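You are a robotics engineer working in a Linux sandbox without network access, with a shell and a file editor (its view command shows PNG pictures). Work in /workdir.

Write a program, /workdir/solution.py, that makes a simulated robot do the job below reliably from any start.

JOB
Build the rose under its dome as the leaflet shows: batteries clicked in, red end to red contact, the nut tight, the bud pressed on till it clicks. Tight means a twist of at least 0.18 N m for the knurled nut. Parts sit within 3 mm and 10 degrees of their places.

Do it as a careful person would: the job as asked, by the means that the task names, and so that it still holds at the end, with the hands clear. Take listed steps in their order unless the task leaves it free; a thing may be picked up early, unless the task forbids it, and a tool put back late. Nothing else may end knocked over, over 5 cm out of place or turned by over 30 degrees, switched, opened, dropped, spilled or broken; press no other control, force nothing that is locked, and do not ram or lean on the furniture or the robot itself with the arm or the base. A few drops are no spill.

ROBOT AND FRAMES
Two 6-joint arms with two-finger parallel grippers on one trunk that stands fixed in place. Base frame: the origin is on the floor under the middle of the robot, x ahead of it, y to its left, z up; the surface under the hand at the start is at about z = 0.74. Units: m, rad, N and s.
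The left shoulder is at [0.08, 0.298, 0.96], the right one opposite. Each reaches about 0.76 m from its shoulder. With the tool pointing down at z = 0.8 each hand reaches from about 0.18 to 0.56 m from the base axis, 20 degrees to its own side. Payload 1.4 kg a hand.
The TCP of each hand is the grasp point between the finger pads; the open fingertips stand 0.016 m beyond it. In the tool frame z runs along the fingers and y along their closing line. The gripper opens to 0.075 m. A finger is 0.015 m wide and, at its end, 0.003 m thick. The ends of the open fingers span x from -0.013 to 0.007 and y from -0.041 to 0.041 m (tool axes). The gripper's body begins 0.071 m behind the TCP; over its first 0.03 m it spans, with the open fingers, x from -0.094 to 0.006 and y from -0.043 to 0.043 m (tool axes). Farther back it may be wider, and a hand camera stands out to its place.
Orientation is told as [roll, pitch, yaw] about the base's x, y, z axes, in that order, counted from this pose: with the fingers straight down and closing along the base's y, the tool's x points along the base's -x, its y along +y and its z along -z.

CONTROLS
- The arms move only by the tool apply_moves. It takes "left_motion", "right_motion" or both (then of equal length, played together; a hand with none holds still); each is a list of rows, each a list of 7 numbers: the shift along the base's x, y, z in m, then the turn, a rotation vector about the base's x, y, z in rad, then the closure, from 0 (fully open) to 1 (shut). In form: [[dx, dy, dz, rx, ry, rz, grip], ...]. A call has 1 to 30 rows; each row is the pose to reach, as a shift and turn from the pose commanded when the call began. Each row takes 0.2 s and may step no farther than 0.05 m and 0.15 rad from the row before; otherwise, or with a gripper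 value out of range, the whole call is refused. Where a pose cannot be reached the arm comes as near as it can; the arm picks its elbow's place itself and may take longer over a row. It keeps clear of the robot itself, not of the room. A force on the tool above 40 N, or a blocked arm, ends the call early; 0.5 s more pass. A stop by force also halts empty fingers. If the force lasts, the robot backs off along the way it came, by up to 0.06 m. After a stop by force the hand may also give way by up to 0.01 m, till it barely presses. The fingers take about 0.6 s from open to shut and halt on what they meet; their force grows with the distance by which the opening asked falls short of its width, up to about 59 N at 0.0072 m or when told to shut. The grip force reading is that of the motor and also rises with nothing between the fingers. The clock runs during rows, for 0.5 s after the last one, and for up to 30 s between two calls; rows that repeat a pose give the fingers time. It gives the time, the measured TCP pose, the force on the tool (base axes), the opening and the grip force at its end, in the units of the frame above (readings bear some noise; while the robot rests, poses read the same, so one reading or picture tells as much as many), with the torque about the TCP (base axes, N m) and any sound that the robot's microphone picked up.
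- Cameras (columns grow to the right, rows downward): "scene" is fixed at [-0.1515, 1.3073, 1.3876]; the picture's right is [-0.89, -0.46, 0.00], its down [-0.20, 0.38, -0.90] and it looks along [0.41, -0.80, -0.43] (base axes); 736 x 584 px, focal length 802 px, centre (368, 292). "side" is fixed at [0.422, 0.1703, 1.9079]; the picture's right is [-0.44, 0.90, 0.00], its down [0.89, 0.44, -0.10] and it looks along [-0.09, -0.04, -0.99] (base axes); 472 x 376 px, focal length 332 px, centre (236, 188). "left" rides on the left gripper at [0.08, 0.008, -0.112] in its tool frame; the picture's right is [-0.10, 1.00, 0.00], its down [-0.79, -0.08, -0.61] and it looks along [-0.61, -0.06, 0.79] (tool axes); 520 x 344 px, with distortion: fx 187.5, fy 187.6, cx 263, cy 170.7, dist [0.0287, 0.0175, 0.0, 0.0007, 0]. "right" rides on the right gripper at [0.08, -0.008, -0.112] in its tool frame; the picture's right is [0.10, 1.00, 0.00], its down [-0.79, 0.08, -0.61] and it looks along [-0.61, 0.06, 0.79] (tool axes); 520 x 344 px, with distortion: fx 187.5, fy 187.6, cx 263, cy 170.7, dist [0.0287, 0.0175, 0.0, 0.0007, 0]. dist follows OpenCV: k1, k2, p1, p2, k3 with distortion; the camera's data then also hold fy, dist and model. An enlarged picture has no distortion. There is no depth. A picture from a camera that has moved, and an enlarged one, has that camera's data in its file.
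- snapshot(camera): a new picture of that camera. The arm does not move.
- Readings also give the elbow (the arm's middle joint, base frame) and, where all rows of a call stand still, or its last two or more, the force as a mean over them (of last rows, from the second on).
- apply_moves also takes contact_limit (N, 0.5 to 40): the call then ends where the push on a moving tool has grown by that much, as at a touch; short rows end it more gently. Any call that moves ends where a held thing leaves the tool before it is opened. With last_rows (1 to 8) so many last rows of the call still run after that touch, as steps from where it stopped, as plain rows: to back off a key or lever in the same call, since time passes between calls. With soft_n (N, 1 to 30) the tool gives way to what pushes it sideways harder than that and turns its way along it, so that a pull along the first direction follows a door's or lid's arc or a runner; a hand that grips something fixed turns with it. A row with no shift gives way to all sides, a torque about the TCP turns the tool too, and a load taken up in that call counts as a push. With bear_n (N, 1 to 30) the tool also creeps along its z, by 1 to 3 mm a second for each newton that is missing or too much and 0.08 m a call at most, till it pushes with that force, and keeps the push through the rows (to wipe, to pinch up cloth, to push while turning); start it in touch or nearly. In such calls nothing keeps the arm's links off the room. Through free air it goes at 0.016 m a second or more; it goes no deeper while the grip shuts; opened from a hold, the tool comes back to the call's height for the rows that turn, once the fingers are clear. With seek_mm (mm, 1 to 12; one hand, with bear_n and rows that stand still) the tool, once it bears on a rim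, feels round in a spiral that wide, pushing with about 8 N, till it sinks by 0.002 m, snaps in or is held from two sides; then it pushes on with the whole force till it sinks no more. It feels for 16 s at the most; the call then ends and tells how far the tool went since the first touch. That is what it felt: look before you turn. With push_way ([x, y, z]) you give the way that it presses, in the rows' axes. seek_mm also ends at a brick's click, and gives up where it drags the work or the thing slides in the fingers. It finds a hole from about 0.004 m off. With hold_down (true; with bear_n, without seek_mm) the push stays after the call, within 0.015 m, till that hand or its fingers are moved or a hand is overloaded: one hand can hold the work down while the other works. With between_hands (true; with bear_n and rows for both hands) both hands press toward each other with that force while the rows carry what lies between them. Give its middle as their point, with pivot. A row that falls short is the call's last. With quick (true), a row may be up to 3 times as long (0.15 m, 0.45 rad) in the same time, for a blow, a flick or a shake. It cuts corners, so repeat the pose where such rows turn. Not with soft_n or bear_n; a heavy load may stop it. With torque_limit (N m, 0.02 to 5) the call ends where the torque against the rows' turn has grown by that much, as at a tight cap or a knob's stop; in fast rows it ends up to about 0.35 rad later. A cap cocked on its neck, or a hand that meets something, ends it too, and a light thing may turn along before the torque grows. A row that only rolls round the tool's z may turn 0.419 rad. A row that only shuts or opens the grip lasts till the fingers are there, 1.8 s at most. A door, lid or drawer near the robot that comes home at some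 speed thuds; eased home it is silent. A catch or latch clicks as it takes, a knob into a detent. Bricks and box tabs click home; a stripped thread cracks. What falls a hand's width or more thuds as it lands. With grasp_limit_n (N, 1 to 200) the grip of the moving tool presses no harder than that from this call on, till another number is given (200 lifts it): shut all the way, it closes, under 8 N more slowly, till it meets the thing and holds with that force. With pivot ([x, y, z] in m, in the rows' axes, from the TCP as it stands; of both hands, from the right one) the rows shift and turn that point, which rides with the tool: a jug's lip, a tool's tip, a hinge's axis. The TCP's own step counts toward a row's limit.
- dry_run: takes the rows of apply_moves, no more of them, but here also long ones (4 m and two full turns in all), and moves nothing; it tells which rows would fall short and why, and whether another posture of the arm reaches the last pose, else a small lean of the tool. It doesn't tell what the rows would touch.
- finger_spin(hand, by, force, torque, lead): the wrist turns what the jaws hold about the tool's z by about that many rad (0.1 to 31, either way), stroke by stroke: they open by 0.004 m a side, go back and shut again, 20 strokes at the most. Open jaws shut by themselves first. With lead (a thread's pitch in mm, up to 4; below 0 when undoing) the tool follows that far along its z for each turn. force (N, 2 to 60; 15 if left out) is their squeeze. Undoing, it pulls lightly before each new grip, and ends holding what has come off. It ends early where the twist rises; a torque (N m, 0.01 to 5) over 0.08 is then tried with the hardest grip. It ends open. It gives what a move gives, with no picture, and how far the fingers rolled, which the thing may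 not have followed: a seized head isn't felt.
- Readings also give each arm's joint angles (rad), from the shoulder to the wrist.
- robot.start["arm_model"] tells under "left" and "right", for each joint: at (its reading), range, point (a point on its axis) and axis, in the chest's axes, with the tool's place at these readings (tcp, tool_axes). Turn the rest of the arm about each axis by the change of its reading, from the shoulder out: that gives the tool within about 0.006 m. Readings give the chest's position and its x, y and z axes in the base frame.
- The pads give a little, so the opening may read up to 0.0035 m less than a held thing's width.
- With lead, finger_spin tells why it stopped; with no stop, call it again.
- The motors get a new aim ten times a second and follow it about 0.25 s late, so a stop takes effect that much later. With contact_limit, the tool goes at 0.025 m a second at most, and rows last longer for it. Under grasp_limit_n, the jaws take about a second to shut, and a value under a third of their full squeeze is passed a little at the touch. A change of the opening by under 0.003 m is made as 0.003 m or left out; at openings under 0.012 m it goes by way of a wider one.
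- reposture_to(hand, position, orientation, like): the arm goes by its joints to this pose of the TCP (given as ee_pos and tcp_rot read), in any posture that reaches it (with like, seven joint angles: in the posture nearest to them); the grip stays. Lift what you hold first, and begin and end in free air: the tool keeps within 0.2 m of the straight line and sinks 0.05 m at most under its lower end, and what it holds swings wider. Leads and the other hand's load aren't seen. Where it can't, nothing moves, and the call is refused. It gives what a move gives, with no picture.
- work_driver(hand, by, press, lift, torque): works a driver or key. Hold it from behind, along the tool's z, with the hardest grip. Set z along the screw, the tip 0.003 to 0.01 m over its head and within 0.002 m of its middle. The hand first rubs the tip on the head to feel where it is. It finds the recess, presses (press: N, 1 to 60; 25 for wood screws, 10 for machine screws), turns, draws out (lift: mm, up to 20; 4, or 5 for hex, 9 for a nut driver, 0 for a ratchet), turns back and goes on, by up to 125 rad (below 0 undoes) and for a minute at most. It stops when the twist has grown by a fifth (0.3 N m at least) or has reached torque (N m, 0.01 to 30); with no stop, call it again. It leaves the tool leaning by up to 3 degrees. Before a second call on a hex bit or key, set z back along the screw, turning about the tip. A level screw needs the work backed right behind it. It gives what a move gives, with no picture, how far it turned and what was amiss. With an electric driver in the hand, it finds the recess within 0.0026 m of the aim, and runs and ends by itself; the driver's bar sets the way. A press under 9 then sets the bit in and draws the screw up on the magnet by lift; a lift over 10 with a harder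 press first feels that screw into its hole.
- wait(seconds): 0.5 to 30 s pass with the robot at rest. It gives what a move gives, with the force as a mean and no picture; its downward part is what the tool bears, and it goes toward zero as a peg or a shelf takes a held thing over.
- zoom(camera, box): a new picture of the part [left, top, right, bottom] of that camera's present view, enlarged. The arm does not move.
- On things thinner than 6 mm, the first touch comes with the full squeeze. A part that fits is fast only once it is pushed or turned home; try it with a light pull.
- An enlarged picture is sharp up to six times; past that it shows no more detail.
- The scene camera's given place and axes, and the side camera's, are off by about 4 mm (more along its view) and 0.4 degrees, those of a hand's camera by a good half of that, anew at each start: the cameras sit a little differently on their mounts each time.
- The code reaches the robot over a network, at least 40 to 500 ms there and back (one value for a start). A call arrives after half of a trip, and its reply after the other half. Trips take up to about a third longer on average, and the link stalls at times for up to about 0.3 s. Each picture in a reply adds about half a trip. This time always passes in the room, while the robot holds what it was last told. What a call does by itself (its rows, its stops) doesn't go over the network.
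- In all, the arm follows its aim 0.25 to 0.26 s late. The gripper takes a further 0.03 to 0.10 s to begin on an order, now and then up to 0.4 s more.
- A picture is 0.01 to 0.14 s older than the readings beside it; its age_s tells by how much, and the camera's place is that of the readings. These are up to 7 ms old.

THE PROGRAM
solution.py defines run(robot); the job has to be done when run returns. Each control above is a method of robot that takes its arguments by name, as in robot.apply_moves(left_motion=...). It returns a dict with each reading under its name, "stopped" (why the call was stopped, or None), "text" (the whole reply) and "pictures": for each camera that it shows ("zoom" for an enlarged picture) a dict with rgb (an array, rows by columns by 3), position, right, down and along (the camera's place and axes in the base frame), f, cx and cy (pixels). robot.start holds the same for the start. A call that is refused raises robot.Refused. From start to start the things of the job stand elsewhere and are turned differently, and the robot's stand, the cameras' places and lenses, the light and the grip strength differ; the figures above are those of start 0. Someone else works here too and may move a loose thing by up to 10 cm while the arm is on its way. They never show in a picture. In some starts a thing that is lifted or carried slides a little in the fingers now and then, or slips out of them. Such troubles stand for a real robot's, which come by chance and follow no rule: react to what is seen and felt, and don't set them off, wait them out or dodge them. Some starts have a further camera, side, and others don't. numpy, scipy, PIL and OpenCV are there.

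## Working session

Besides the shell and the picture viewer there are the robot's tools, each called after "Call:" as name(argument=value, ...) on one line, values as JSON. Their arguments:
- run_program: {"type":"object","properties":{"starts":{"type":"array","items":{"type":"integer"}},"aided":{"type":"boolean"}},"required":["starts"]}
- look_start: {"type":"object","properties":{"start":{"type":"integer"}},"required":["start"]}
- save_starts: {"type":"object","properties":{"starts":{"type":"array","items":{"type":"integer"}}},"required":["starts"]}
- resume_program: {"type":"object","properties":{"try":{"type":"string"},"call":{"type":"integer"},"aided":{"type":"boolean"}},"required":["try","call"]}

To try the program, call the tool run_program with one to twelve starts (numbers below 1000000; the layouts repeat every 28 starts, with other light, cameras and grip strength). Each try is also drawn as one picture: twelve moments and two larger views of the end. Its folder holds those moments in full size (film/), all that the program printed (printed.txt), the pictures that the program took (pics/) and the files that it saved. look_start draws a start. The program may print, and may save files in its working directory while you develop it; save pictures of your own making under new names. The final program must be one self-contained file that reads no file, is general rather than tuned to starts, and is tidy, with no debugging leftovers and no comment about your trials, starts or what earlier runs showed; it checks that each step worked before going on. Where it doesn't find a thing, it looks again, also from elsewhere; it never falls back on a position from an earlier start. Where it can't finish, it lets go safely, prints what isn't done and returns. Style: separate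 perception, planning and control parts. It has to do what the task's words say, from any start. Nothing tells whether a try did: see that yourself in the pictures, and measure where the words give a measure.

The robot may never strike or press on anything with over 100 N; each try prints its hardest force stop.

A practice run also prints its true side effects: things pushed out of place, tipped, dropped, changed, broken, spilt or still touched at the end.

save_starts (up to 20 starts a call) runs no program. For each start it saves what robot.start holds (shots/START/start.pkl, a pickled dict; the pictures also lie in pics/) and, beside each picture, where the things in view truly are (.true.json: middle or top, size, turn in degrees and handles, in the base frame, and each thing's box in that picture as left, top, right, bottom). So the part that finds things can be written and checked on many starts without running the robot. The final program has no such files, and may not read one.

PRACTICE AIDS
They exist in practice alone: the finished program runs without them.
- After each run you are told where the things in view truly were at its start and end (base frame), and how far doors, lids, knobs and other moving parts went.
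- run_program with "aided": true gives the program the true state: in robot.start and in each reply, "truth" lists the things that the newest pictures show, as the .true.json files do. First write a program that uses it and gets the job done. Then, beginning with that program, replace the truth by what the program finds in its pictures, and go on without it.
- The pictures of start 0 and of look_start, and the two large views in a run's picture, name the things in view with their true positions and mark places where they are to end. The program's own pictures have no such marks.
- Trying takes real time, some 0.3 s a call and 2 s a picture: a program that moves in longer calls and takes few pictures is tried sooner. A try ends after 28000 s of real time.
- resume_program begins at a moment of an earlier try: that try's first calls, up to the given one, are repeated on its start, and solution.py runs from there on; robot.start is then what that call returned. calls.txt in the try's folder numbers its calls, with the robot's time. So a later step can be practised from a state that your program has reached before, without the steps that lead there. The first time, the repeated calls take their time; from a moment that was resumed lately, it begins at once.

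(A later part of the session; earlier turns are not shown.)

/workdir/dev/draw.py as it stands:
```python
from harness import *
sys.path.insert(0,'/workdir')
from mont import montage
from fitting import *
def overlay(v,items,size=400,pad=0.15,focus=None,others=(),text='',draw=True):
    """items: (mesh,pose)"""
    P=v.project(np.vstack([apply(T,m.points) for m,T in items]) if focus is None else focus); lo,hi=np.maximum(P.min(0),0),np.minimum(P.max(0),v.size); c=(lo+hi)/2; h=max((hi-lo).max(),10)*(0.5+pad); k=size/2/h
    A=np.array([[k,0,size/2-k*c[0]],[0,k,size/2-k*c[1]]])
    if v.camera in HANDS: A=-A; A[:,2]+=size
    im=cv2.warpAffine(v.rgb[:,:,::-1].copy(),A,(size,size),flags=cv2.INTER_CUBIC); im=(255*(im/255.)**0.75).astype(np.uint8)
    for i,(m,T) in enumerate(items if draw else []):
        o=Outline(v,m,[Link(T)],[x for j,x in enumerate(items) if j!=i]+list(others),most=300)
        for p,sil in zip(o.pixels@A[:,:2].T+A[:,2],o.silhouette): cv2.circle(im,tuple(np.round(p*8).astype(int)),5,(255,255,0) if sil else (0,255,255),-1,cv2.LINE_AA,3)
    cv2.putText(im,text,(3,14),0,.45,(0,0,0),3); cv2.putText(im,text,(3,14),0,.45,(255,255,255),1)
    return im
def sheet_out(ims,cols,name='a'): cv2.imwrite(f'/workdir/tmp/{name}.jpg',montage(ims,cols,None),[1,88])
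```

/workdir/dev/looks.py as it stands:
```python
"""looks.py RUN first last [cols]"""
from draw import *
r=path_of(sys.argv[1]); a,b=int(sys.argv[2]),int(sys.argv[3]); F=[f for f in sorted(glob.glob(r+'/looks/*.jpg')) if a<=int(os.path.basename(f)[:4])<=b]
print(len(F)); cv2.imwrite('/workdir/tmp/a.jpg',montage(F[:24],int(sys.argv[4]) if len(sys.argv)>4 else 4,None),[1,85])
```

```bash
cd /workdir; cat src/planner.py
```

```text
from functools import lru_cache
import cv2
import numpy as np
from scipy.spatial.transform import Rotation
from geometry import *
from kinematics import *
from shapes import *
from collision import *
from grasps import *
from bench import *

# ----------------------------------------------------------------------------
# Choosing hands and grasps: straight to the seat, by way of the other hand, or by way of the table.
# ----------------------------------------------------------------------------
PARKED = np.array([-0.4, -0.55, 1.6, 1.3, np.pi / 2, 0])
LIFT = 0.035
SCANT = 0.03
HANDOVER_COST, STAGING_COST, MISFIT_COST = 2.5, 4.0, 2.0
POSES_AT_ONCE = 10000
OTHER = {"left": "right", "right": "left"}
MEETINGS = np.array([pose(place, matrix) for place in [(0.36, 0, 0.88), (0.42, 0.1, 0.88), (0.42, -0.1, 0.88), (0.4, 0, 0.97)]
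                     for matrix in Rotation.random(1200, 0).as_matrix()])

ATTITUDES = np.array([pose(matrix=matrix) for matrix in Rotation.random(120000, 1).as_matrix() if matrix[2, 2] < -0.2])


def strain(model, tools, slack=0.06):
    """How awkward each tool pose is for the arm; endless if it leaves the joints less than this slack.

    The arm is unsure at full stretch, and with its wrist over its foot.
    """
    if tools.size > 16 * POSES_AT_ONCE:
        halves = np.array_split(tools.reshape(-1, 4, 4), 2)
        return np.concatenate([strain(model, half, slack) for half in halves]).reshape(tools.shape[:-2])
    joints = model.solve(tools)
    cost = 5 * (np.clip(0.4 - model.chain.room(joints), 0, None) ** 2).sum(-1) + 0.7 * (1 + tools[..., 2, 2])
    cost += 60 * np.clip(model.sure_elbow - joints[..., 2], 0, None) ** 2
    cost += 250 * np.clip(0.14 - np.linalg.norm(model.chain.wrist(tools)[..., :2], axis=-1), 0, None) ** 2
    return np.where(model.slack(joints) > slack, cost, np.inf)


def alike(poses, other, distance, angle):
    """Which of these poses lie within this distance and angle of another."""
    return ((np.linalg.norm(poses[..., :3, 3] - other[:3, 3], axis=-1) < distance)
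            & ((poses[..., :3, :3] * other[:3, :3]).sum((-1, -2)) > 1 + 2 * np.cos(angle)))


def lean_of(tools):
    """How far the fingers point away from straight down."""
    return np.arccos(np.clip(-tools[..., 2, 2], -1, 1))


def cheapest(entries):
    """The best result among (lower bound, function) entries; each function gives something with a cost, or None."""
    best = None
    for bound, settle in sorted(entries, key=lambda entry: entry[0]):
        if bound >= (best.cost - 0.03 if best else np.inf):
            break
        result = settle()
        if result and (best is None or result.cost < best.cost):
            best = result
    return best


def lowest(bounds, settle, most):
    """As cheapest, for an array of bounds and a function of their index."""
    order = np.argsort(bounds, axis=None)[:most]
    return cheapest((bounds.flat[flat], lambda flat=flat: settle(*np.unravel_index(flat, bounds.shape))) for flat in order)


class Move:
    """A hand's pose at a part, with the opening on the way in or out, and the height at which it lets go.

    If it has a shift, the hand drags the part by that.
    """

    shift = None

    def __init__(self, hand, grasp, part, opening, cost, release=0.0):
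        self.hand, self.grasp, self.part, self.opening, self.cost, self.release = hand, grasp, part, opening, cost, release

    @property
    def tool(self):
        return self.part @ self.grasp.pose

    def dearer(self, extra):
        return Move(self.hand, self.grasp, self.part, self.opening, self.cost + extra, self.release)


class Choices:
    """The costs of these grasps on a part at any of these poses; bounds are by reach alone.

    The more slack is asked of the joints, the more room is asked round the hand.
    """

    def __init__(self, model, obstacles, parts, grasps, slack):
        self.model, self.obstacles, self.parts, self.grasps, self.slack = model, obstacles, parts, grasps, slack
        self.margin = 1.2 * MM if slack > SCANT else 0.0
        self.known = {}

    def reach(self, *ways):
        return np.max([strain(self.model, tools, self.slack) for tools in ways], 0)

    def tightness(self, tools, width):
        """The cost of the least clearance at these poses."""
        balls = arm_balls(self.model, self.model.solve(np.array(tools)), width)
        room = table_room(balls).min() + 0.5 * MM
        for posture in balls:
            if not room > self.margin:
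                return np.inf
            room = min(room, self.obstacles.room(posture, 4 * MM))
        return 0.2 * (4 - room / MM) if room > self.margin else np.inf

    def best(self, index):
        if index not in self.known:
            self.known[index] = cheapest(
                (bounds.min(), lambda rank=rank, bounds=bounds: lowest(bounds, lambda turn: self.settle(index, turn, rank), 6))
                for rank, bounds in enumerate(self.bounds[index].reshape(len(self.parts), -1).T))
        return self.known[index]

    @property
    def least(self):
        return self.bounds.reshape(len(self.grasps), -1).min(1)


def tips_over_table(tools, widths):
    """Whether the fingers and the palm stay over the table, for tool poses by grasp."""
    corners = np.vstack([finger_rings(0)[[0, 2, -1]].reshape(-1, 3) * MM, [(0.093, 0.013, -0.1), (0.007, 0.02, -0.062)]])
    heights = (tools[..., 2, [0, 2]] @ corners[:, [0, 2]].T - abs(tools[..., 2, 1:2]) * (corners[:, 1] + widths[:, None, None] / 2))
    return heights.min(-1) + tools[..., 2, 3] > TABLE_HEIGHT + 0.9 * MM


class Picks(Choices):
    def __init__(self, model, obstacles, parts, grasps, slack):
        super().__init__(model, obstacles, parts, grasps, slack)
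        tools = parts @ np.array([grasp.pose for grasp in grasps])[:, None]
        self.bounds = self.reach(tools, backed(tools, STANDOFF), shifted(tools, LIFT * UP / 2))
        self.bounds += np.array([grasp.cost + 1.5 * (grasp.passes and grasp.kind not in (BUD, STEM)) for grasp in grasps])[:, None]
        self.bounds[~tips_over_table(tools, np.array([grasp.openings[-1] for grasp in grasps]))] = np.inf

    def settle(self, index, turn, _):
        grasp, moves = self.grasps[index], []
        tool = self.parts[turn] @ grasp.pose
        shut = self.tightness([tool, shifted(tool, LIFT * UP / 2)], grasp.width + 2 * MM)
        for rank, opening in enumerate(grasp.openings if shut < np.inf else ()):
            if grasp.fits(opening):
                cost = max(shut, self.tightness([backed(tool, back) for back in (0, 0.015, STANDOFF)], opening)) + 0.25 * rank
                moves.append(Move(self.model.hand, grasp, self.parts[turn], opening, self.bounds[index, turn] + cost))
                if cost <= shut + 0.25 * (rank + 1):
                    break
        return min((move for move in moves if move.cost < np.inf), key=lambda move: move.cost, default=None)


class Places(Choices):
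    """The part comes straight down from the entry height and is let go at one of the release heights, each dearer by early."""

    def __init__(self, model, obstacles, parts, grasps, slack, entry, releases, early=0.3):
        super().__init__(model, obstacles, parts, grasps, slack)
        self.entry, self.releases = entry, releases
        tools = parts @ np.array([grasp.settled for grasp in grasps])[:, None]
        top = self.reach(shifted(tools, entry * UP)) / 2
        lowered = [shifted(tools, release * UP) for release in releases]
        self.bounds = np.stack([np.maximum(top, self.reach(low, backed(low, 0.03))) + early * rank
                                for rank, low in enumerate(lowered)], -1)
        self.bounds[~tips_over_table(tools, np.array([grasp.width for grasp in grasps])) & (releases[-1] < 5 * MM)] = np.inf

    def settle(self, index, turn, rank):
        grasp, release = self.grasps[index], self.releases[rank]
        tool = shifted(self.parts[turn] @ grasp.settled, release * UP)
        way, opening = [backed(tool, back) for back in (0, 0.012, 0.03)], grasp.width + 7 * MM
        cost = self.tightness(way, opening)
        if cost > 0.1:
            opening = grasp.width + 3 * MM
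            cost = self.tightness(way, opening) + 0.1
        if cost < np.inf:
            cost = max(cost, self.tightness([shifted(tool, share * (self.entry - release) * UP) for share in (0.1, 0.4, 1)],
                                            grasp.width))
        cost += self.bounds[index, turn, rank]
        return Move(self.model.hand, grasp, self.parts[turn], opening, cost, release) if cost < np.inf else None


@lru_cache(64)
def hand_surface(width):
    return Obstacles([hand_balls(width)[:, :3]])


class Planner:
    """Plans for one part and one step, on the bench as it is now."""

    def __init__(self, models, bench, thing, step):
        self.models, self.bench, self.thing, self.kind, self.step = models, bench, thing, thing.kind, step
        self.shapes = [other.shape for other in bench.things if other is not thing]
        self.obstacles = {hand: Obstacles.of(self.shapes, arm_balls(models[OTHER[hand]], PARKED, 0.04, fine=False)[:, :3])
                          for hand in HANDS}
        self.grasps = grasps_of(self.kind)
        self.seats = bench.of(BASE)[0].pose @ step.seat @ self.kind.turns
        self.places = {hand: self.seating(hand, self.grasps, 0.1) for hand in HANDS}
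        self.handovers = {}

    def seating(self, hand, grasps, slack):
        """The choices of seating the part; those with the hand leaning as it did in a misfit are dearer."""
        step = self.step
        places = Places(self.models[hand], self.obstacles[hand], self.seats, grasps, slack, step.entry, step.releases,
                        1.2 if step.clicks else 0.3)
        places.bounds[[not grasp.places for grasp in grasps]] = np.inf
        leans = lean_of(self.seats @ np.array([grasp.settled for grasp in grasps])[:, None])
        for failed_hand, failed in self.thing.misfits:
            places.bounds[(abs(leans - lean_of(failed)) < 15 * DEG) & (failed_hand == hand)] += MISFIT_COST
        return places

    def seat(self, hand, held):
        """How this hand puts the part that it holds in its seat, or None."""
        return self.seating(hand, [held], SCANT).best(0)

    def outdone(self, move):
        """Whether, after a misfit, it is better to take the part another way than to seat it by this move."""
        ways = [(self.handover, HANDOVER_COST), (self.stage, 1.0)] if self.thing.misfits else []
        return any((other := way(move.hand, move.grasp)) and other.cost + extra < move.cost for way, extra in ways)

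    def meeting(self, giver, held, taken):
        """The part's pose at which the two hands can both hold it."""
        taker = OTHER[giver]
        giving, taking = MEETINGS @ held.settled, MEETINGS @ taken.pose
        bounds = strain(self.models[giver], giving) + strain(self.models[taker], taking)
        bounds += (strain(self.models[giver], backed(giving, 0.03)) + strain(self.models[taker], backed(taking, STANDOFF))) / 9

        def settle(index):
            balls = [arm_balls(self.models[hand], self.models[hand].solve(tool), 0.02, fine=False)
                     for hand, tool in ((giver, giving[index]), (taker, backed(taking[index], STANDOFF)))]
            room = min(self.obstacles[giver].room(balls[0]), self.obstacles[taker].room(balls[1]), *map(table_room, balls),
                       Obstacles([balls[0][:, :3]]).room(balls[1]))
            return Move(taker, taken, MEETINGS[index], taken.openings[0], bounds[index] / 2) if room > 0.02 else None

        return lowest(bounds, settle, 25)

    def taking(self, giver, held, bounds, sequel, most):
        """The best grasp by which the other hand takes the part over; the sequel gives what it then does."""

        def settle(index):
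            taken = self.grasps[index]
            between_hands = inverse(held.settled) @ taken.pose
            coming = moved(np.array([backed(between_hands, back) for back in (0, 0.02)]), hand_balls(round(taken.openings[0], 3)))
            room = hand_surface(round(held.width + 4 * MM, 3)).room(coming, 0.02).min()
            after = room > 6 * MM and taken.fits(taken.openings[0]) and sequel(index)
            meeting = after and self.meeting(giver, held, taken)
            return meeting and meeting.dearer(after.cost + taken.cost + 30 * (0.02 - room))

        return lowest(bounds + [grasp.cost + 0.4 for grasp in self.grasps], settle, most)

    def handover(self, giver, held):
        """How the other hand takes the part over so that it can seat it, or None."""
        places, key = self.places[OTHER[giver]], (giver, held.settled.tobytes())
        if key not in self.handovers:
            bounds = np.where([grasp.passes or held.passes for grasp in self.grasps], places.least, np.inf)
            self.handovers[key] = self.taking(giver, held, bounds, places.best, 60)
        return self.handovers[key]

    def turn_over(self, giver, held):
        """As handover, by any grasp, or by one from which the part can be handed back for seating."""
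        places = self.places[OTHER[giver]]
        return (self.taking(giver, held, places.least, places.best, 600)
                or self.taking(giver, held, np.where([grasp.passes for grasp in self.grasps], 4.0, np.inf),
                               lambda index: self.handover(OTHER[giver], self.grasps[index]), 20))

    def onward(self, hand):
        """For each grasp, a lower bound of what it costs to seat the part straight away, and by the other hand."""
        passing = self.places[OTHER[hand]].least[[grasp.passes for grasp in self.grasps]].min(initial=np.inf)
        return self.places[hand].least, np.array([np.inf if grasp.passes else HANDOVER_COST + 1 + passing
                                                  for grasp in self.grasps])

    def picks(self, hand, parts, grasps):
        """The choices of picking the part up; those like one that has failed are dearer."""
        picks = Picks(self.models[hand], self.obstacles[hand], parts, grasps, 0.05)
        for failed in self.thing.failures:
            picks.bounds += 0.8 * alike(parts @ np.array([grasp.pose for grasp in grasps])[:, None], failed, 0.01, 0.4)
        return picks

    def pick(self, part, staging=True):
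        """The best way to pick the part up from this pose, with all that follows counted in, or None."""
        entries = []
        for hand in HANDS:
            picks = self.picks(hand, part @ self.kind.turns, self.grasps)
            direct, passed = self.onward(hand)
            ways = [(direct, lambda index, hand=hand: self.places[hand].best(index), 0),
                    (passed, lambda index, hand=hand: self.handover(hand, self.grasps[index]), HANDOVER_COST)]
            if staging:
                extra = STAGING_COST * (1 + len(self.thing.stages)) + 2 * HANDOVER_COST * (self.kind is PETAL)
                ways.append((self.put_down_bounds(hand) + extra, None, extra))
            for bounds, sequel, extra in ways:
                def settle(index, picks=picks, sequel=sequel, extra=extra, bounds=bounds):
                    move = picks.best(index)
                    if move and not sequel:
                        return move.dearer(bounds[index])
                    after = move and sequel(index)
                    return after and move.dearer(after.cost + extra)

                totals = picks.least + bounds
                entries += [(totals[index], lambda index=index, settle=settle: settle(index))
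                            for index in np.argsort(totals)[:120] if totals[index] < np.inf]
        return cheapest(entries)

    def attitudes(self, hand, part, most):
        """Some orientations in which the fingertips get to the part's near side, with the palm over the table."""
        model, middle = self.models[hand], apply(part, self.kind.mesh.middle)
        tools = pose(middle + 0.016 * unit((model.chain.foot - middle) * (1, 1, 0)) + 3 * MM * UP) @ ATTITUDES @ pose(-TIP)
        tools = tools[strain(model, tools, 0.05) < np.inf]
        return tools[apply(tools, PALM.points)[..., 2].min(-1) > TABLE_HEIGHT + 2 * MM][:most, :3, :3]

    def snatch(self, part):
        """The best makeshift way to pick the part up from this pose, or None."""
        moves = []
        for hand in HANDS:
            grasps = snatches(self.kind, part, self.attitudes(hand, part, 700))
            if grasps:
                picks = self.picks(hand, part[None], grasps)
                moves.append(lowest(picks.least, picks.best, 400))
        return min(filter(None, moves), key=lambda move: move.cost, default=None)

    def slides(self, part):
        """The shifts by which the part can slide over the table, those to roomy and near places first."""
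        points, found = moved(part, padded(self.kind.mesh, 3 * MM, 0))[:, None], []
        middle, obstacles = apply(part, self.kind.mesh.middle), self.obstacles[HANDS[0]]
        for angle in np.arange(16) * np.pi / 8:
            allowed = (obstacles.room(points, 2 * MM) < 2 * MM).sum() + 1
            for step in range(1, 13):
                shift = 5 * MM * step * np.array([np.cos(angle), np.sin(angle), 0])
                rooms = obstacles.room(points + np.r_[shift, 0], 0.03)
                if (rooms < 2 * MM).sum() > allowed or cv2.pointPolygonTest(self.bench.corners, (middle + shift)[:2], True) < 0.04:
                    break
                stretch = min(np.linalg.norm((middle + shift - model.chain.foot)[:2]) for model in self.models.values())
                found += [(max(stretch, 0.5) - 1.5 * rooms.min() + 0.3 * np.linalg.norm(shift), shift)] * (step % 4 == 0)
        return [shift for _, shift in sorted(found, key=lambda entry: entry[0])]

    def hold_down(self, part, holds, shift):
        """The best of each hand's holds for dragging the part by this shift, or None."""
        moves, parts = [], np.array([shifted(part, share * shift) for share in (0, 0.3, 0.6, 1)])
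        for hand in filter(holds.get, HANDS):
            ways = self.picks(hand, parts, holds[hand])

            def settle(index):
                tools = parts @ ways.grasps[index].pose
                move = Move(hand, ways.grasps[index], part, 0.0, ways.bounds[index].max())
                move.cost, move.shift = move.cost + ways.tightness([*tools, backed(tools[0], STANDOFF)], 0.0), shift
                return move if move.cost < np.inf else None

            moves.append(lowest(ways.bounds.max(1), settle, 40))
        return min(filter(None, moves), key=lambda move: move.cost, default=None)

    def drag(self, part):
        """How a hand drags a flat part over the table to where it can be picked up, or None."""
        if self.kind not in (PETAL, LEAF) or apply(part, self.kind.mesh.points)[:, 2].min() > TABLE_HEIGHT + 3 * MM:
            return None
        holds = {hand: holds_down(self.kind, part, self.attitudes(hand, part, 1000)) for hand in HANDS}
        moves = (self.hold_down(part, holds, shift) for shift in self.slides(part)[:30])
        return next((move for move in filter(None, moves)
                     if self.pick(shifted(part, move.shift)) or self.snatch(shifted(part, move.shift))), None)

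    def confirm(self, move, part):
        """The same grasp on the part at this pose, if it can still be had, or None."""
        picks = Picks(self.models[move.hand], self.obstacles[move.hand], part[None], [move.grasp], SCANT)
        picks.bounds[:] = picks.reach(part[None] @ move.grasp.pose)
        return picks.best(0)

    def press(self):
        """How a hand presses the part home, with the arm as stiff as may be, or None."""
        spots, grasps, moves = pose(self.thing.top) @ COVER.turns, presses(self.kind), []
        for hand, model in self.models.items():
            ways = Places(model, self.obstacles[hand], spots, grasps, 0.06, LIFT, np.array([-MM, MM]))
            moves += [move.dearer(500 * model.give(model.solve(move.tool), UP))
                      for move in filter(None, map(ways.best, range(len(grasps))))]
        return min(moves, key=lambda move: move.cost, default=None)

    def rest_poses(self, spots):
        rests = [shifted(rest, -apply(rest, self.kind.mesh.middle) * (1, 1, 0)) for rest in self.kind.rests]
        return np.array([pose(spot) @ at(yaw=yaw) @ rest for spot in spots for rest in rests
                         for yaw in (range(0, 360, 20) if abs(rest[2, 2]) < 0.99 else range(0, 90, 30))]).reshape(-1, 4, 4)

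    def put_down_bounds(self, hand):
        """For each grasp, how well the hand could set the part down at rest before itself."""
        parts = self.rest_poses([(0.42, 0.05 * self.models[hand].chain.side, TABLE_HEIGHT)])
        parts = (parts[:, None] @ self.kind.turns[::max(1, len(self.kind.turns) // 12)]).reshape(-1, 4, 4)
        least = Places(self.models[hand], None, parts, self.grasps, 0.05, LIFT, np.array([2 * MM])).least
        return np.minimum(least, 3)

    def free_spots(self, count=10):
        """Bare places on the table, as wide apart and as roomy as may be."""
        spots = np.stack(np.meshgrid(np.arange(0.24, 0.6, 0.015), np.arange(-0.35, 0.35, 0.015), [TABLE_HEIGHT]), -1).reshape(-1, 3)
        ground = np.vstack([surface(*shape)[::3] for shape in self.shapes]) * (1, 1, 0)
        room = cKDTree(ground).query(spots * (1, 1, 0))[0]
        room = np.minimum(room, [cv2.pointPolygonTest(self.bench.corners, spot[:2], True) - 0.01 for spot in spots])
        worth = np.minimum(room - self.kind.footprint, 0.04)
        worth = np.where(worth > 5 * MM, worth + 0.06 - 0.1 * np.linalg.norm(spots[:, :2] - (0.4, 0), axis=1), 0)
        chosen = []
        while len(chosen) < count and worth.max() > 0:
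            chosen.append(spots[worth.argmax()])
            worth[np.linalg.norm(spots - chosen[-1], axis=1) < 0.06] = 0
        return chosen

    def downs(self, hand, held, parts):
        """The ways to set the held part down in these poses."""
        laid = (parts[:, None] @ self.kind.turns).reshape(-1, 4, 4)
        return Places(self.models[hand], self.obstacles[hand], laid, [held], SCANT, LIFT, np.array([2 * MM]))

    def put_away(self, hand, held, part):
        """How this hand gets rid of the part on a bare spot: at rest if it can, else as it is held; or None."""
        spots = self.free_spots()
        hanging = pose(matrix=part[:3, :3]) @ pose(-self.kind.mesh.middle)
        hanging[2, 3] -= apply(hanging, self.kind.mesh.points)[:, 2].min()
        as_held = np.array([pose(spot + rise * MM * UP) @ at(yaw=yaw) @ hanging
                            for rise in (0, 6, 15) for spot in spots for yaw in range(0, 360, 30)])
        for parts in (self.rest_poses(spots), *np.split(as_held, 3)) if spots else ():
            downs = self.downs(hand, held, parts)
            move = lowest(downs.bounds[0, :, 0], lambda index: downs.settle(0, index, 0), 40)
            if move:
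                return move
        return None

    def stage(self, hand, held):
        """How this hand sets the part down so that it can be seated from there, or None."""
        parts, turns = self.rest_poses(self.free_spots()), self.kind.turns
        if not len(parts):
            return None
        downs = self.downs(hand, held, parts)
        laid = downs.parts
        down_bounds = downs.bounds.reshape(len(parts), len(turns))
        onward = np.full(len(parts), np.inf)
        again = sum(1.5 * alike(parts, stage, 0.03, 0.8) for stage in self.thing.stages) + np.zeros(len(parts))
        for taker in HANDS:
            costs = np.minimum(*self.onward(taker)) + [grasp.cost for grasp in self.grasps]
            chosen = [index for index in np.argsort(costs)[:4000 // len(turns) ** 2 + 12] if costs[index] < np.inf]
            if chosen:
                picks = Picks(self.models[taker], None, laid, [self.grasps[index] for index in chosen], 0.15)
                costs = costs[chosen] - [self.grasps[index].cost for index in chosen]
                onward = np.minimum(onward, (picks.bounds + costs[:, None]).min(0).reshape(len(parts), -1).min(1))

        def settle(index):
            down = lowest(down_bounds[index], lambda turn: downs.settle(0, index * len(turns) + turn, 0), 5)
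            after = down and self.pick(parts[index], staging=False)
            return after and down.dearer(after.cost + again[index])

        return lowest(down_bounds.min(1) + onward + again + 0.5, settle, 12)


def hardest_first(models, bench, steps):
    """Steps whose order is free, in the order that leaves the hands most room."""
    base, order = bench.of(BASE)[0], []

    def cost(step, before):
        trial = bench.without(*bench.loose(step.kind))
        trial.things += [Thing(other.kind, base.pose @ other.seat) for other in before if other is not step]
        places = Planner(models, trial, Thing(step.kind, np.eye(4)), step).places.values()
        return min((move.cost for way in places if (move := lowest(way.least, way.best, 60))), default=np.inf)

    while len(steps) > 1:
        order.insert(0, min(steps, key=lambda step: cost(step, steps)))
        steps = [step for step in steps if step is not order[0]]
    return steps + order
```

```bash
cd /workdir; awk '/===== left petal|===== back petal|===== right petal/{n++} n>=2' runs/045_start97/notes.txt | cut -c1-150 | grep -v -e regain -e ' raw ' -e hover -e lowered -e ' down ' | head -130; python3 dev/looks.py 045_start90 648 860 4
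```

```text
[532] ===== left petal t=712
[533] PLAN right petal left 4.0 7.3 w 4.0 None
[537] before pick petal 0.77 d[0.1 1.6 -1.4 1deg] le/sc
[538] at grasp [ 0. -0.6 0.9] elbow 0.73
[539] shut 2.7 52.9
[542] hold petal 0.83 d[2.1 0.5 -3.6 1deg] le/sc
[547] before handover petal 0.86 d[0.1 -0.2 -0.2 1deg] ri/sc/le
[548] at grasp [-0.1 0.3 1.3] elbow 2.11
[549] shut 3.1 52.8
[553] hold petal 0.85 d[-0.6 0.4 0.2 1deg] ri/le
[553] seat 0.0 22.0 0.0
[558] aim petal 0.87 d[-0.0 0.0 0.2 0deg] calyx 0.74 d[-0.1 -0.1 -0.1 0deg] all 0.79 ri/le/sc
[568] CHECK petal 0.84 d[-0.1 1.2 0.1 3deg] calyx 0.70 d[-0.0 -0.0 -0.1 1deg] [-0.1 1.2 0.1] 3 ri/le/sc
[568] ===== right petal t=762
[569] PLAN front petal left 2.3 54.6 w 4.3 makeshift None
[572] before pick petal 0.87 d[0.5 -0.5 -2.5 1deg] le/si
[572] PLAN front petal left 1.0 53.0 w 0.0 makeshift [-60. 0. 0.]
[575] before pick petal 0.89 d[-0.3 0.2 -1.0 0deg] le/si
[576] on it [1.0 1.9 1.0 0deg]
[577] dragged [0.5 -0.8 -1.9 0deg]
[580] before pick petal 0.22 d[3.7 2.3 -1.2 7deg] le/sc
[580] TROUBLE the petal is not where it was
[601] refit large ring 0.61
[601] refit petal -0.04
[601] [0.7491 0.1978] [('petal', 0.65), ('petal', 0.65), ('petal', 0.42), ('petal', 0.38), ('petal', 0.37)]
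[601] [0.7591 0.1935] [('petal', 0.65), ('petal', 0.54), ('petal', 0.54), ('petal', 0.4), ('petal', 0.37)]
[601] found petal 0.65 [759.1 193.5 743.8] 4.8
[601] PLAN front petal left 2.3 52.0 w 4.2 makeshift None
[604] before pick petal 0.86 d[0.0 -0.5 -2.4 2deg] le/si
[604] PLAN front petal left 1.0 56.0 w 0.0 makeshift [-55.4 23. 0. ]
[607] before pick petal 0.87 d[0.3 0.1 -0.5 0deg] le/si
[608] on it [-0.5 0.3 -0.0 0deg]
[609] dragged [1.5 -0.9 1.9 1deg]
[612] before pick petal 0.89 d[4.6 -3.5 -0.4 5deg] le/si
[612] PLAN front petal left 1.7 47.4 w 4.1 makeshift None
[615] before pick petal 0.88 d[0.0 -0.3 0.8 1deg] le/sc
[616] at grasp [-0. 1.1 0.2] elbow 0.71
[617] shut 2.7 52.8
[620] hold petal 0.90 d[2.1 0.4 -2.1 9deg] le/sc
[621] TROUBLE stopped in row 5 (left hand): the held thing left the tool; the commanded pose is now the measured one
[623] TROUBLE the petal is not where it was
[643] refit large ring 0.74
[643] refit petal -5.19
[643] [0.7335 0.1615] [('petal', 0.64), ('petal', 0.52), ('petal', 0.42), ('petal', 0.41), ('petal', 0.39)]
[643] [0.7496 0.1515] [('petal', 0.6), ('petal', 0.49), ('petal', 0.49), ('petal', 0.46), ('petal', 0.42)]
[643] found petal 0.60 [749.3 151.6 748.4] 171.6
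[643] PLAN front petal left 2.1 63.0 w 2.5 makeshift None
[646] before pick petal 0.85 d[0.7 0.1 -2.3 5deg] le/si
[647] at grasp [ 0. -0.1 -0.3] elbow 0.84
[648] shut 0.0 40.7
[650] TROUBLE the fingers missed the petal
[651] PLAN front petal left 2.5 49.8 w 3.3 makeshift None
[654] before pick petal 0.85 d[1.8 -3.3 2.2 14deg] le/si
[656] at grasp [0.5 0.3 1. ] elbow 0.81
[657] shut 0.0 0.0
[659] TROUBLE the fingers missed the petal
[660] TROUBLE the petal cannot be picked up
[677] refit petal 0.45
[677] [0.7675 0.1328] [('petal', 0.51), ('petal', 0.48), ('petal', 0.47), ('petal', 0.47), ('petal', 0.46)]
[677] TROUBLE the petal cannot be picked up
[692] refit petal 0.79
[692] [0.7559 0.1339] [('petal', 0.78), ('petal', 0.64), ('petal', 0.52), ('petal', 0.51), ('petal', 0.51)]
[692] found petal 0.78 [754.7 134. 753. ] 171.1
[692] PLAN front petal left 1.4 58.5 w 2.8 makeshift None
[695] before pick petal 0.70 d[3.9 -3.1 -5.9 7deg] le/si
[695] PLAN front petal left 3.2 53.6 w 3.4 makeshift None
[697] before pick petal 0.85 d[0.3 -3.5 -1.2 13deg] le
[697] PLAN front petal left 1.9 60.8 w 2.0 makeshift None
[699] before pick petal 0.83 d[-0.0 -0.1 0.6 13deg] le
[699] PLAN front petal left 3.3 56.4 w 3.1 makeshift None
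[701] before pick petal 0.84 d[-0.2 -1.2 -0.2 0deg] le
[702] at grasp [-0.2 0.7 0.7] elbow 0.77
[703] shut 0.0 0.0
[705] TROUBLE the fingers missed the petal
[706] PLAN front petal left 3.7 48.8 w 3.1 makeshift None
[708] before pick petal 0.75 d[0.5 -1.9 0.4 5deg] le
[709] at grasp [0.1 0.7 0.4] elbow 0.70
[710] shut 0.0 31.2
[712] TROUBLE the fingers missed the petal
[713] PLAN front petal left 4.4 56.4 w 2.2 makeshift None
[715] before pick petal 0.85 d[0.7 0.4 0.3 0deg] le
[717] at grasp [0.2 1.2 0.4] elbow 0.72
[718] shut 0.0 28.8
[720] TROUBLE the fingers missed the petal
22
```

View /workdir/tmp/a.jpg

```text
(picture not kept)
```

```bash
cd /workdir; cat src/kinematics.py src/armmodel.py src/robotshape.py | grep -v '^import\|^from' ; grep -n -B1 -A22 'def petal_wall' src/shapes.py
```

```text
# ----------------------------------------------------------------------------
# Kinematics of the two arms.
# ----------------------------------------------------------------------------
HANDS = ("left", "right")
TOOL_DOWN = np.diag([-1.0, 1.0, -1.0])
SHOULDER_HEIGHT = 0.96
UPPER_ARM, FOREARM = 0.264, np.hypot(0.245, 0.06)
FOREARM_BEND = np.arctan2(0.06, 0.245)
WRIST_LINK = 0.074
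WRIST_IN_TOOL = np.array([-0.044, 0.0, -0.1663])
JOINT_LOW = np.array([-2.583, -1.536, 0.035, -1.536, 0.035, -2.059])
JOINT_HIGH = np.array([3.019, 2.059, 3.054, 1.536, 3.107, 2.059])
JOINT_HOME = np.array([0, 0, 0.5, 0.5, 0.5, 0]) * np.pi


class Chain:
    """Forward and closed-form inverse kinematics of one arm."""

    def __init__(self, hand):
        self.side = side = 1.0 if hand == "left" else -1.0
        self.foot = np.array([0.06, 0.3 * side, SHOULDER_HEIGHT])
        self.points = self.foot + np.array([[0, 0, 0], [0.02, 0, 0], [0.02, 0, 0.264], [0.265, 0, 0.324],
                                            [0.265, 0, 0.25], [0.265, 0, 0.2147]])
        self.axes = np.array([[0, 0, -side], [0, 1, 0], [0, 1, 0], [0, 1, 0], [side, 0, 0], [0, 0, side]], float)
        self.tool = pose(self.foot + [0.221, 0, 0.0837], TOOL_DOWN)
        self.twists = np.zeros((6, 4, 4))
        self.twists[:, :3, :3] = [skew(axis) for axis in self.axes]
        self.twists[:, :3, 3] = np.cross(self.points, self.axes)

    def carried(self, joints):
        """How each link has moved from the home posture, for one posture or a stack of them."""
        angles = (np.asarray(joints) - JOINT_HOME)[..., None, None]
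        moves = np.eye(4) + np.sin(angles) * self.twists + (1 - np.cos(angles)) * (self.twists @ self.twists)
        for i in range(1, 6):
            moves[..., i, :, :] = moves[..., i - 1, :, :] @ moves[..., i, :, :]
        return moves

    def links(self, joints):
        """Joint points, joint axes and the tool pose."""
        moves = self.carried(joints)
        points = (moves[:, :3, :3] @ self.points[..., None])[..., 0] + moves[:, :3, 3]
        return points, (moves[:, :3, :3] @ self.axes[..., None])[..., 0], moves[5] @ self.tool

    def forward(self, joints):
        return self.carried(joints)[..., 5, :, :] @ self.tool

    def jacobian(self, joints, point=None):
        points, axes, tool = self.links(joints)
        point = tool[:3, 3] if point is None else point
        return np.vstack([np.cross(axes, point - points).T, axes.T])

    def wrist(self, tools):
        """Where the wrist lies from the arm's foot."""
        return tools[..., :3, 3] + tools[..., :3, :3] @ WRIST_IN_TOOL - self.foot

    def solve(self, tools):
        """Joint angles for one tool pose or a stack of them; NaN where out of reach."""
        tools = np.asarray(tools)
        x, z, wrist = tools[..., :3, 0], tools[..., :3, 2], self.wrist(tools)
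        heading = np.arctan2(wrist[..., 1], wrist[..., 0])
        zero = np.zeros_like(heading)
        ahead = np.stack([np.cos(heading), np.sin(heading), zero], -1)
        across = np.stack([-np.sin(heading), np.cos(heading), zero], -1)
        pitch = np.arctan2(-z[..., 2], (z * ahead).sum(-1))
        pitch = wrap(pitch - np.pi / 2) + np.pi / 2
        swing = np.arcsin(np.clip((z * across).sum(-1), -1, 1))
        top = np.sin(pitch)[..., None] * ahead + np.cos(pitch)[..., None] * UP
        roll = np.arctan2((np.cross(top, -x) * -z).sum(-1), (top * -x).sum(-1))
        out = np.hypot(wrist[..., 0], wrist[..., 1]) - 0.02 - WRIST_LINK * np.cos(pitch)
        high = wrist[..., 2] + WRIST_LINK * np.sin(pitch)
        with np.errstate(invalid="ignore"):
            elbow = np.arccos((out ** 2 + high ** 2 - UPPER_ARM ** 2 - FOREARM ** 2) / (2 * UPPER_ARM * FOREARM))
        lean = np.arctan2(out, high) - np.arctan2(FOREARM * np.sin(elbow), UPPER_ARM + FOREARM * np.cos(elbow))
        elbow = elbow + FOREARM_BEND
        return np.stack([-self.side * heading, lean, elbow, pitch + np.pi / 2 - lean - elbow,
                         np.pi / 2 + self.side * swing, self.side * roll], -1)

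    @staticmethod
    def room(joints):
        """How far each joint stands from its nearer end; negative beyond it."""
        room = np.minimum(joints - JOINT_LOW, JOINT_HIGH - joints)
        room[..., 2] = np.minimum(room[..., 2], joints[..., 2] - FOREARM_BEND - 0.2)
        return room

    def slack(self, joints):
        return np.nan_to_num(self.room(joints).min(-1), nan=-1.0)


CHAINS = {hand: Chain(hand) for hand in HANDS}


def read_tool(reply, hand):
    matrix = Rotation.from_euler("xyz", reply[hand + "_tcp_rot"]).as_matrix() @ TOOL_DOWN
    return pose(reply[hand + "_ee_pos"], matrix)


def read_joints(reply, hand):
    """The joint readings, steadied by the tool's reading."""
    joints = np.delete(np.array(reply[hand + "_joint angles"], float), 2)
    slopes = CHAINS[hand].jacobian(joints)
    miss = difference(read_tool(reply, hand), CHAINS[hand].forward(joints))
    return joints + slopes.T @ np.linalg.solve(slopes @ slopes.T + spread(0.45, 1.45), miss)

# ----------------------------------------------------------------------------
# Where an arm truly is, given what its motors read.
# ----------------------------------------------------------------------------
JOINT_STIFFNESS = np.array([80.0, 80.0, 80.0, 10.0, 10.0, 10.0])
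LINK_MASSES = np.array([1.47, 0.98, 0.47, 0.40, 0.70])
JOINT_SCATTER = np.array([1.1, 0.6, 0.6, 0.6, 0.8, 0.8]) * 1e-3


def camera_mount(side):
    axes = np.array([[-0.0973 * side, 0.9953, 0.0], [-0.7873, -0.077 * side, -0.6117]])
    return pose([0.0796, 0.0079 * side, -0.1115], frame(np.cross(*axes), axes[1]))


class ArmModel:
    """An arm with its errors: camera seat, joint zeros, flex, play and the seat of its foot."""

    SEAT, ZERO, FLEX, PLAY, LAG, FOOT = (slice(6 * i, 6 * i + 6) for i in range(6))
    USUAL = np.r_[np.zeros(12), [0, 0.8, 1.0, 5.0, 8.0, 0], [0, 0, 0, 1.5, 1.5, 0],
                  [-440, -95, -68, -55, -70, -105], np.zeros(6)] * 1e-3
    DOUBT = np.r_[[2.5, 2.5, 4, 4, 4, 4], [20, 20, 20, 35, 30, 30], [0.01, 0.4, 0.6, 2, 4, 0.01],
                  [0.01, 0.01, 0.01, 1.5, 1.5, 0.01], [55, 22, 16, 15, 25, 45], [15, 15, 15, 15, 15, 0.01]] * 1e-3

    def __init__(self, hand):
        self.hand = hand
        self.chain = CHAINS[hand]
        self.mount = camera_mount(self.chain.side)
        self.values, self.expected, self.doubt = self.USUAL.copy(), self.USUAL.copy(), np.diag(self.DOUBT ** 2)

    @property
    def foot(self):
        shift = self.values[self.FOOT]
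        return pose(self.chain.foot + shift[:3], rotation(shift[3:])) @ pose(-self.chain.foot)

    @property
    def camera_in_tool(self):
        seat = self.values[self.SEAT]
        return self.mount @ pose(seat[:3], rotation(seat[3:]))

    @property
    def sure_elbow(self):
        """The elbow's angle under which the arm is so straight that it falls short of this model."""
        return 0.6 + 7 * min(0.02, np.linalg.norm(self.values[self.FOOT][:2]))

    def weight_torques(self, joints):
        points, axes, tool = self.chain.links(joints)
        centres = np.vstack([(points[1:5] + points[2:6]) / 2, apply(tool, [-0.044, 0, -0.09])])
        arms = centres[None] - points[:, None]
        carried = np.arange(6)[:, None] <= np.arange(1, 6)[None]
        moments = np.cross(arms, -9.81 * UP) * (LINK_MASSES * carried)[..., None]
        return (moments.sum(1) * axes).sum(1)

    def terms(self, joints, lag):
        """Matrix that turns the zero, flex, play and lag values into joint errors."""
        torque = self.weight_torques(joints)
        lag = np.clip(lag, [-0.007, -0.06, -0.06, -0.06, -0.02, -0.02], [0.007, 0.06, 0.06, 0.06, 0.02, 0.02])
        return np.hstack([np.eye(6), np.diag(torque), np.diag(np.tanh(torque / 0.03)), np.diag(lag)])

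    def joint_errors(self, joints, lag):
        """The true angles less these readings; lag is the command less the reading."""
        return self.terms(joints, lag) @ self.values[self.ZERO.start:self.LAG.stop]

    def solve(self, tools):
        """The true joint angles for these tool poses."""
        return self.chain.solve(inverse(self.foot) @ tools)

    def forward(self, joints):
        return self.foot @ self.chain.forward(joints)

    def slack(self, joints):
        """How far both the true angles and their readings stand from the joints' ends."""
        return np.minimum(self.chain.slack(joints), self.chain.slack(joints - self.values[self.ZERO]))

    def give(self, joints, push):
        """How far the command has to lie beyond the tool for it to push so."""
        slopes = self.chain.jacobian(joints)[:3]
        return np.linalg.norm(slopes @ (slopes.T @ push / JOINT_STIFFNESS))

    def camera(self, joints, lag):
        """True camera pose, and how it changes with the model's values and with the joints."""
        terms = self.terms(joints, lag)
        true = joints + terms @ self.values[self.ZERO.start:self.LAG.stop]
        placed = self.chain.forward(true) @ self.camera_in_tool
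        by_joints = self.chain.jacobian(true, placed[:3, 3])
        by_foot = np.eye(6)
        by_foot[:3, 3:] = -skew(placed[:3, 3] - self.chain.foot)
        by_seat = np.kron(np.eye(2), placed[:3, :3])
        return self.foot @ placed, np.hstack([by_seat, by_joints @ terms, by_foot]), by_joints

# ----------------------------------------------------------------------------
# The robot's own shape.
# ----------------------------------------------------------------------------
FULL_OPENING = 0.075
FINGERTIP = 0.016


def finger_rings(gap):
    """Sections of the finger on the tool's +y side, this many millimetres from the middle."""
    levels = [(16, -4.4, 1.6), (14.5, -5.6, 3.2), (0, -18.6, 6), (-10, -27.4, 7.7), (-20, -36.4, 11.3),
              (-33, -48.1, 17), (-43, -60.9, 21.1), (-50, -74.5, 23.9), (-55, -92, 25.4), (-62, -94, 25)]
    return np.array([[(6.2, (16 - z) * 0.05, z), (6.2, outer, z), (back, outer, z), (back, (16 - z) * 0.05, z)]
                     for z, back, outer in levels]) + (0, gap, 0)


PALM = Mesh(block((-95, -44, -90), (7, 44, -62), DARK), block((-95, -16, -111), (-74, 16, -90), DARK),
            rod(30, -200, -90, DARK).at(at(-44)), block((-15, -5, -131), (80, 5, -119), DARK),
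            block((-12, -13, 0), (12, 13, 26), DARK).at(at(80, 0, -113, pitch=142)))
ARM_LINKS = [Mesh(rod(48, -105, 45, DARK)),
             Mesh(rod(42, 0, 264, UNKNOWN), rod(42, -48, 48, DARK).at(at(z=264, roll=90))),
             Mesh(rod(38, 30, 245, UNKNOWN).at(at(z=60, pitch=90)), rod(40, 0, 70, DARK).at(at(15, pitch=20)),
                  rod(36, -42, 42, DARK).at(at(245, 0, 60, roll=90))),
             Mesh(rod(33, 38, 105, DARK).at(at(z=-74, pitch=90)), block((-30, -34, -50), (62, 34, 0), DARK))]
STAND = Mesh(block((-85, -435, 790), (165, 435, 856), DARK), rod(30, 850, 1700, DARK).at(at(-45)))


@lru_cache(64)
def fingers_shape(width):
    return Mesh(*[capped(finger_rings(width / 2 / MM) * (1, side, 1), DARK) for side in (1, -1)])


def link_poses(model, joints):
    """The poses of the arm's links up to the wrist, then of the tool, at these true joint angles."""
    ends = np.array([pose(point) for point in model.chain.points[:5]] + [model.chain.tool])
    return (model.foot @ model.chain.carried(joints) @ ends)[..., [0, 1, 2, 3, 5], :, :]


def robot_shapes(stances, fingers=True):
    """The robot's meshes with their poses."""
    placed = [(STAND, np.eye(4))]
    for stance in stances.values():
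        poses = link_poses(stance.model, stance.true_joints)
        placed += [*zip([*ARM_LINKS, PALM], poses), *[(fingers_shape(stance.width), poses[-1])] * fingers]
    return placed
69-
70:def petal_wall(up, across):
71-    """Points of a petal's wall for shares up (0 to 1) and across (-1 to 1); the tab's root is the origin."""
72-    t = up * (1 - 0.23 * across ** 2 - 0.02 * across ** 4)
73-    radius = 14.86 + 13.59 * t ** 0.72 + 4 * t * (1 - t) * (11.64 - 3.86 * t) + 14.28 * t ** 6
74-    angle = np.interp(up, [0, 0.1, 0.2, 0.3, 0.4, 1], [10.3, 24, 32.3, 37.2, 39.5, 39.8]) * across * DEG
75-    return np.stack([radius * np.cos(angle) - PETAL_CIRCLE, radius * np.sin(angle), 0.68 + 39.56 * t], -1)
76-
77-
78-def petal_shape():
79-    """The flower's outside is +x."""
80-    wall = petal_wall(np.linspace(0, 1, 11)[:, None], np.linspace(-1, 1, 9))
81-    tab = lathe([(0, -12), (1.1, -12), (2, -11.1), (2, 1.5), (0, 1.5)], RED, 8, square=range(5))
82-    return Mesh(sheet(wall, 1.33, RED), tab)
83-
84-
85-def ring_shape(lobes, height, radius, half_angle, bulge, overlap):
86-    across = np.linspace(-1, 1, 7)
87-    t = np.linspace(0, 1, 7)[:, None] ** 1.3 * (1 - 0.2 * across ** 2)
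88-    out = (7.5 + (radius - 7.5) * np.sin(t * np.pi / 2) + 4 * t * (1 - t) * bulge * (1.85 - 1.7 * t)
89-           + across * (overlap + (1 - overlap) * t))
90-    angle = half_angle * DEG * across
91-    wall = np.stack([out * np.cos(angle), out * np.sin(angle), 5.3 + (height - 5.3) * t], -1)
92-    hub = lathe([(4.47, 0), (7.5, 0), (7.5, 10), (4.47, 10)], RED, 16, True)
```

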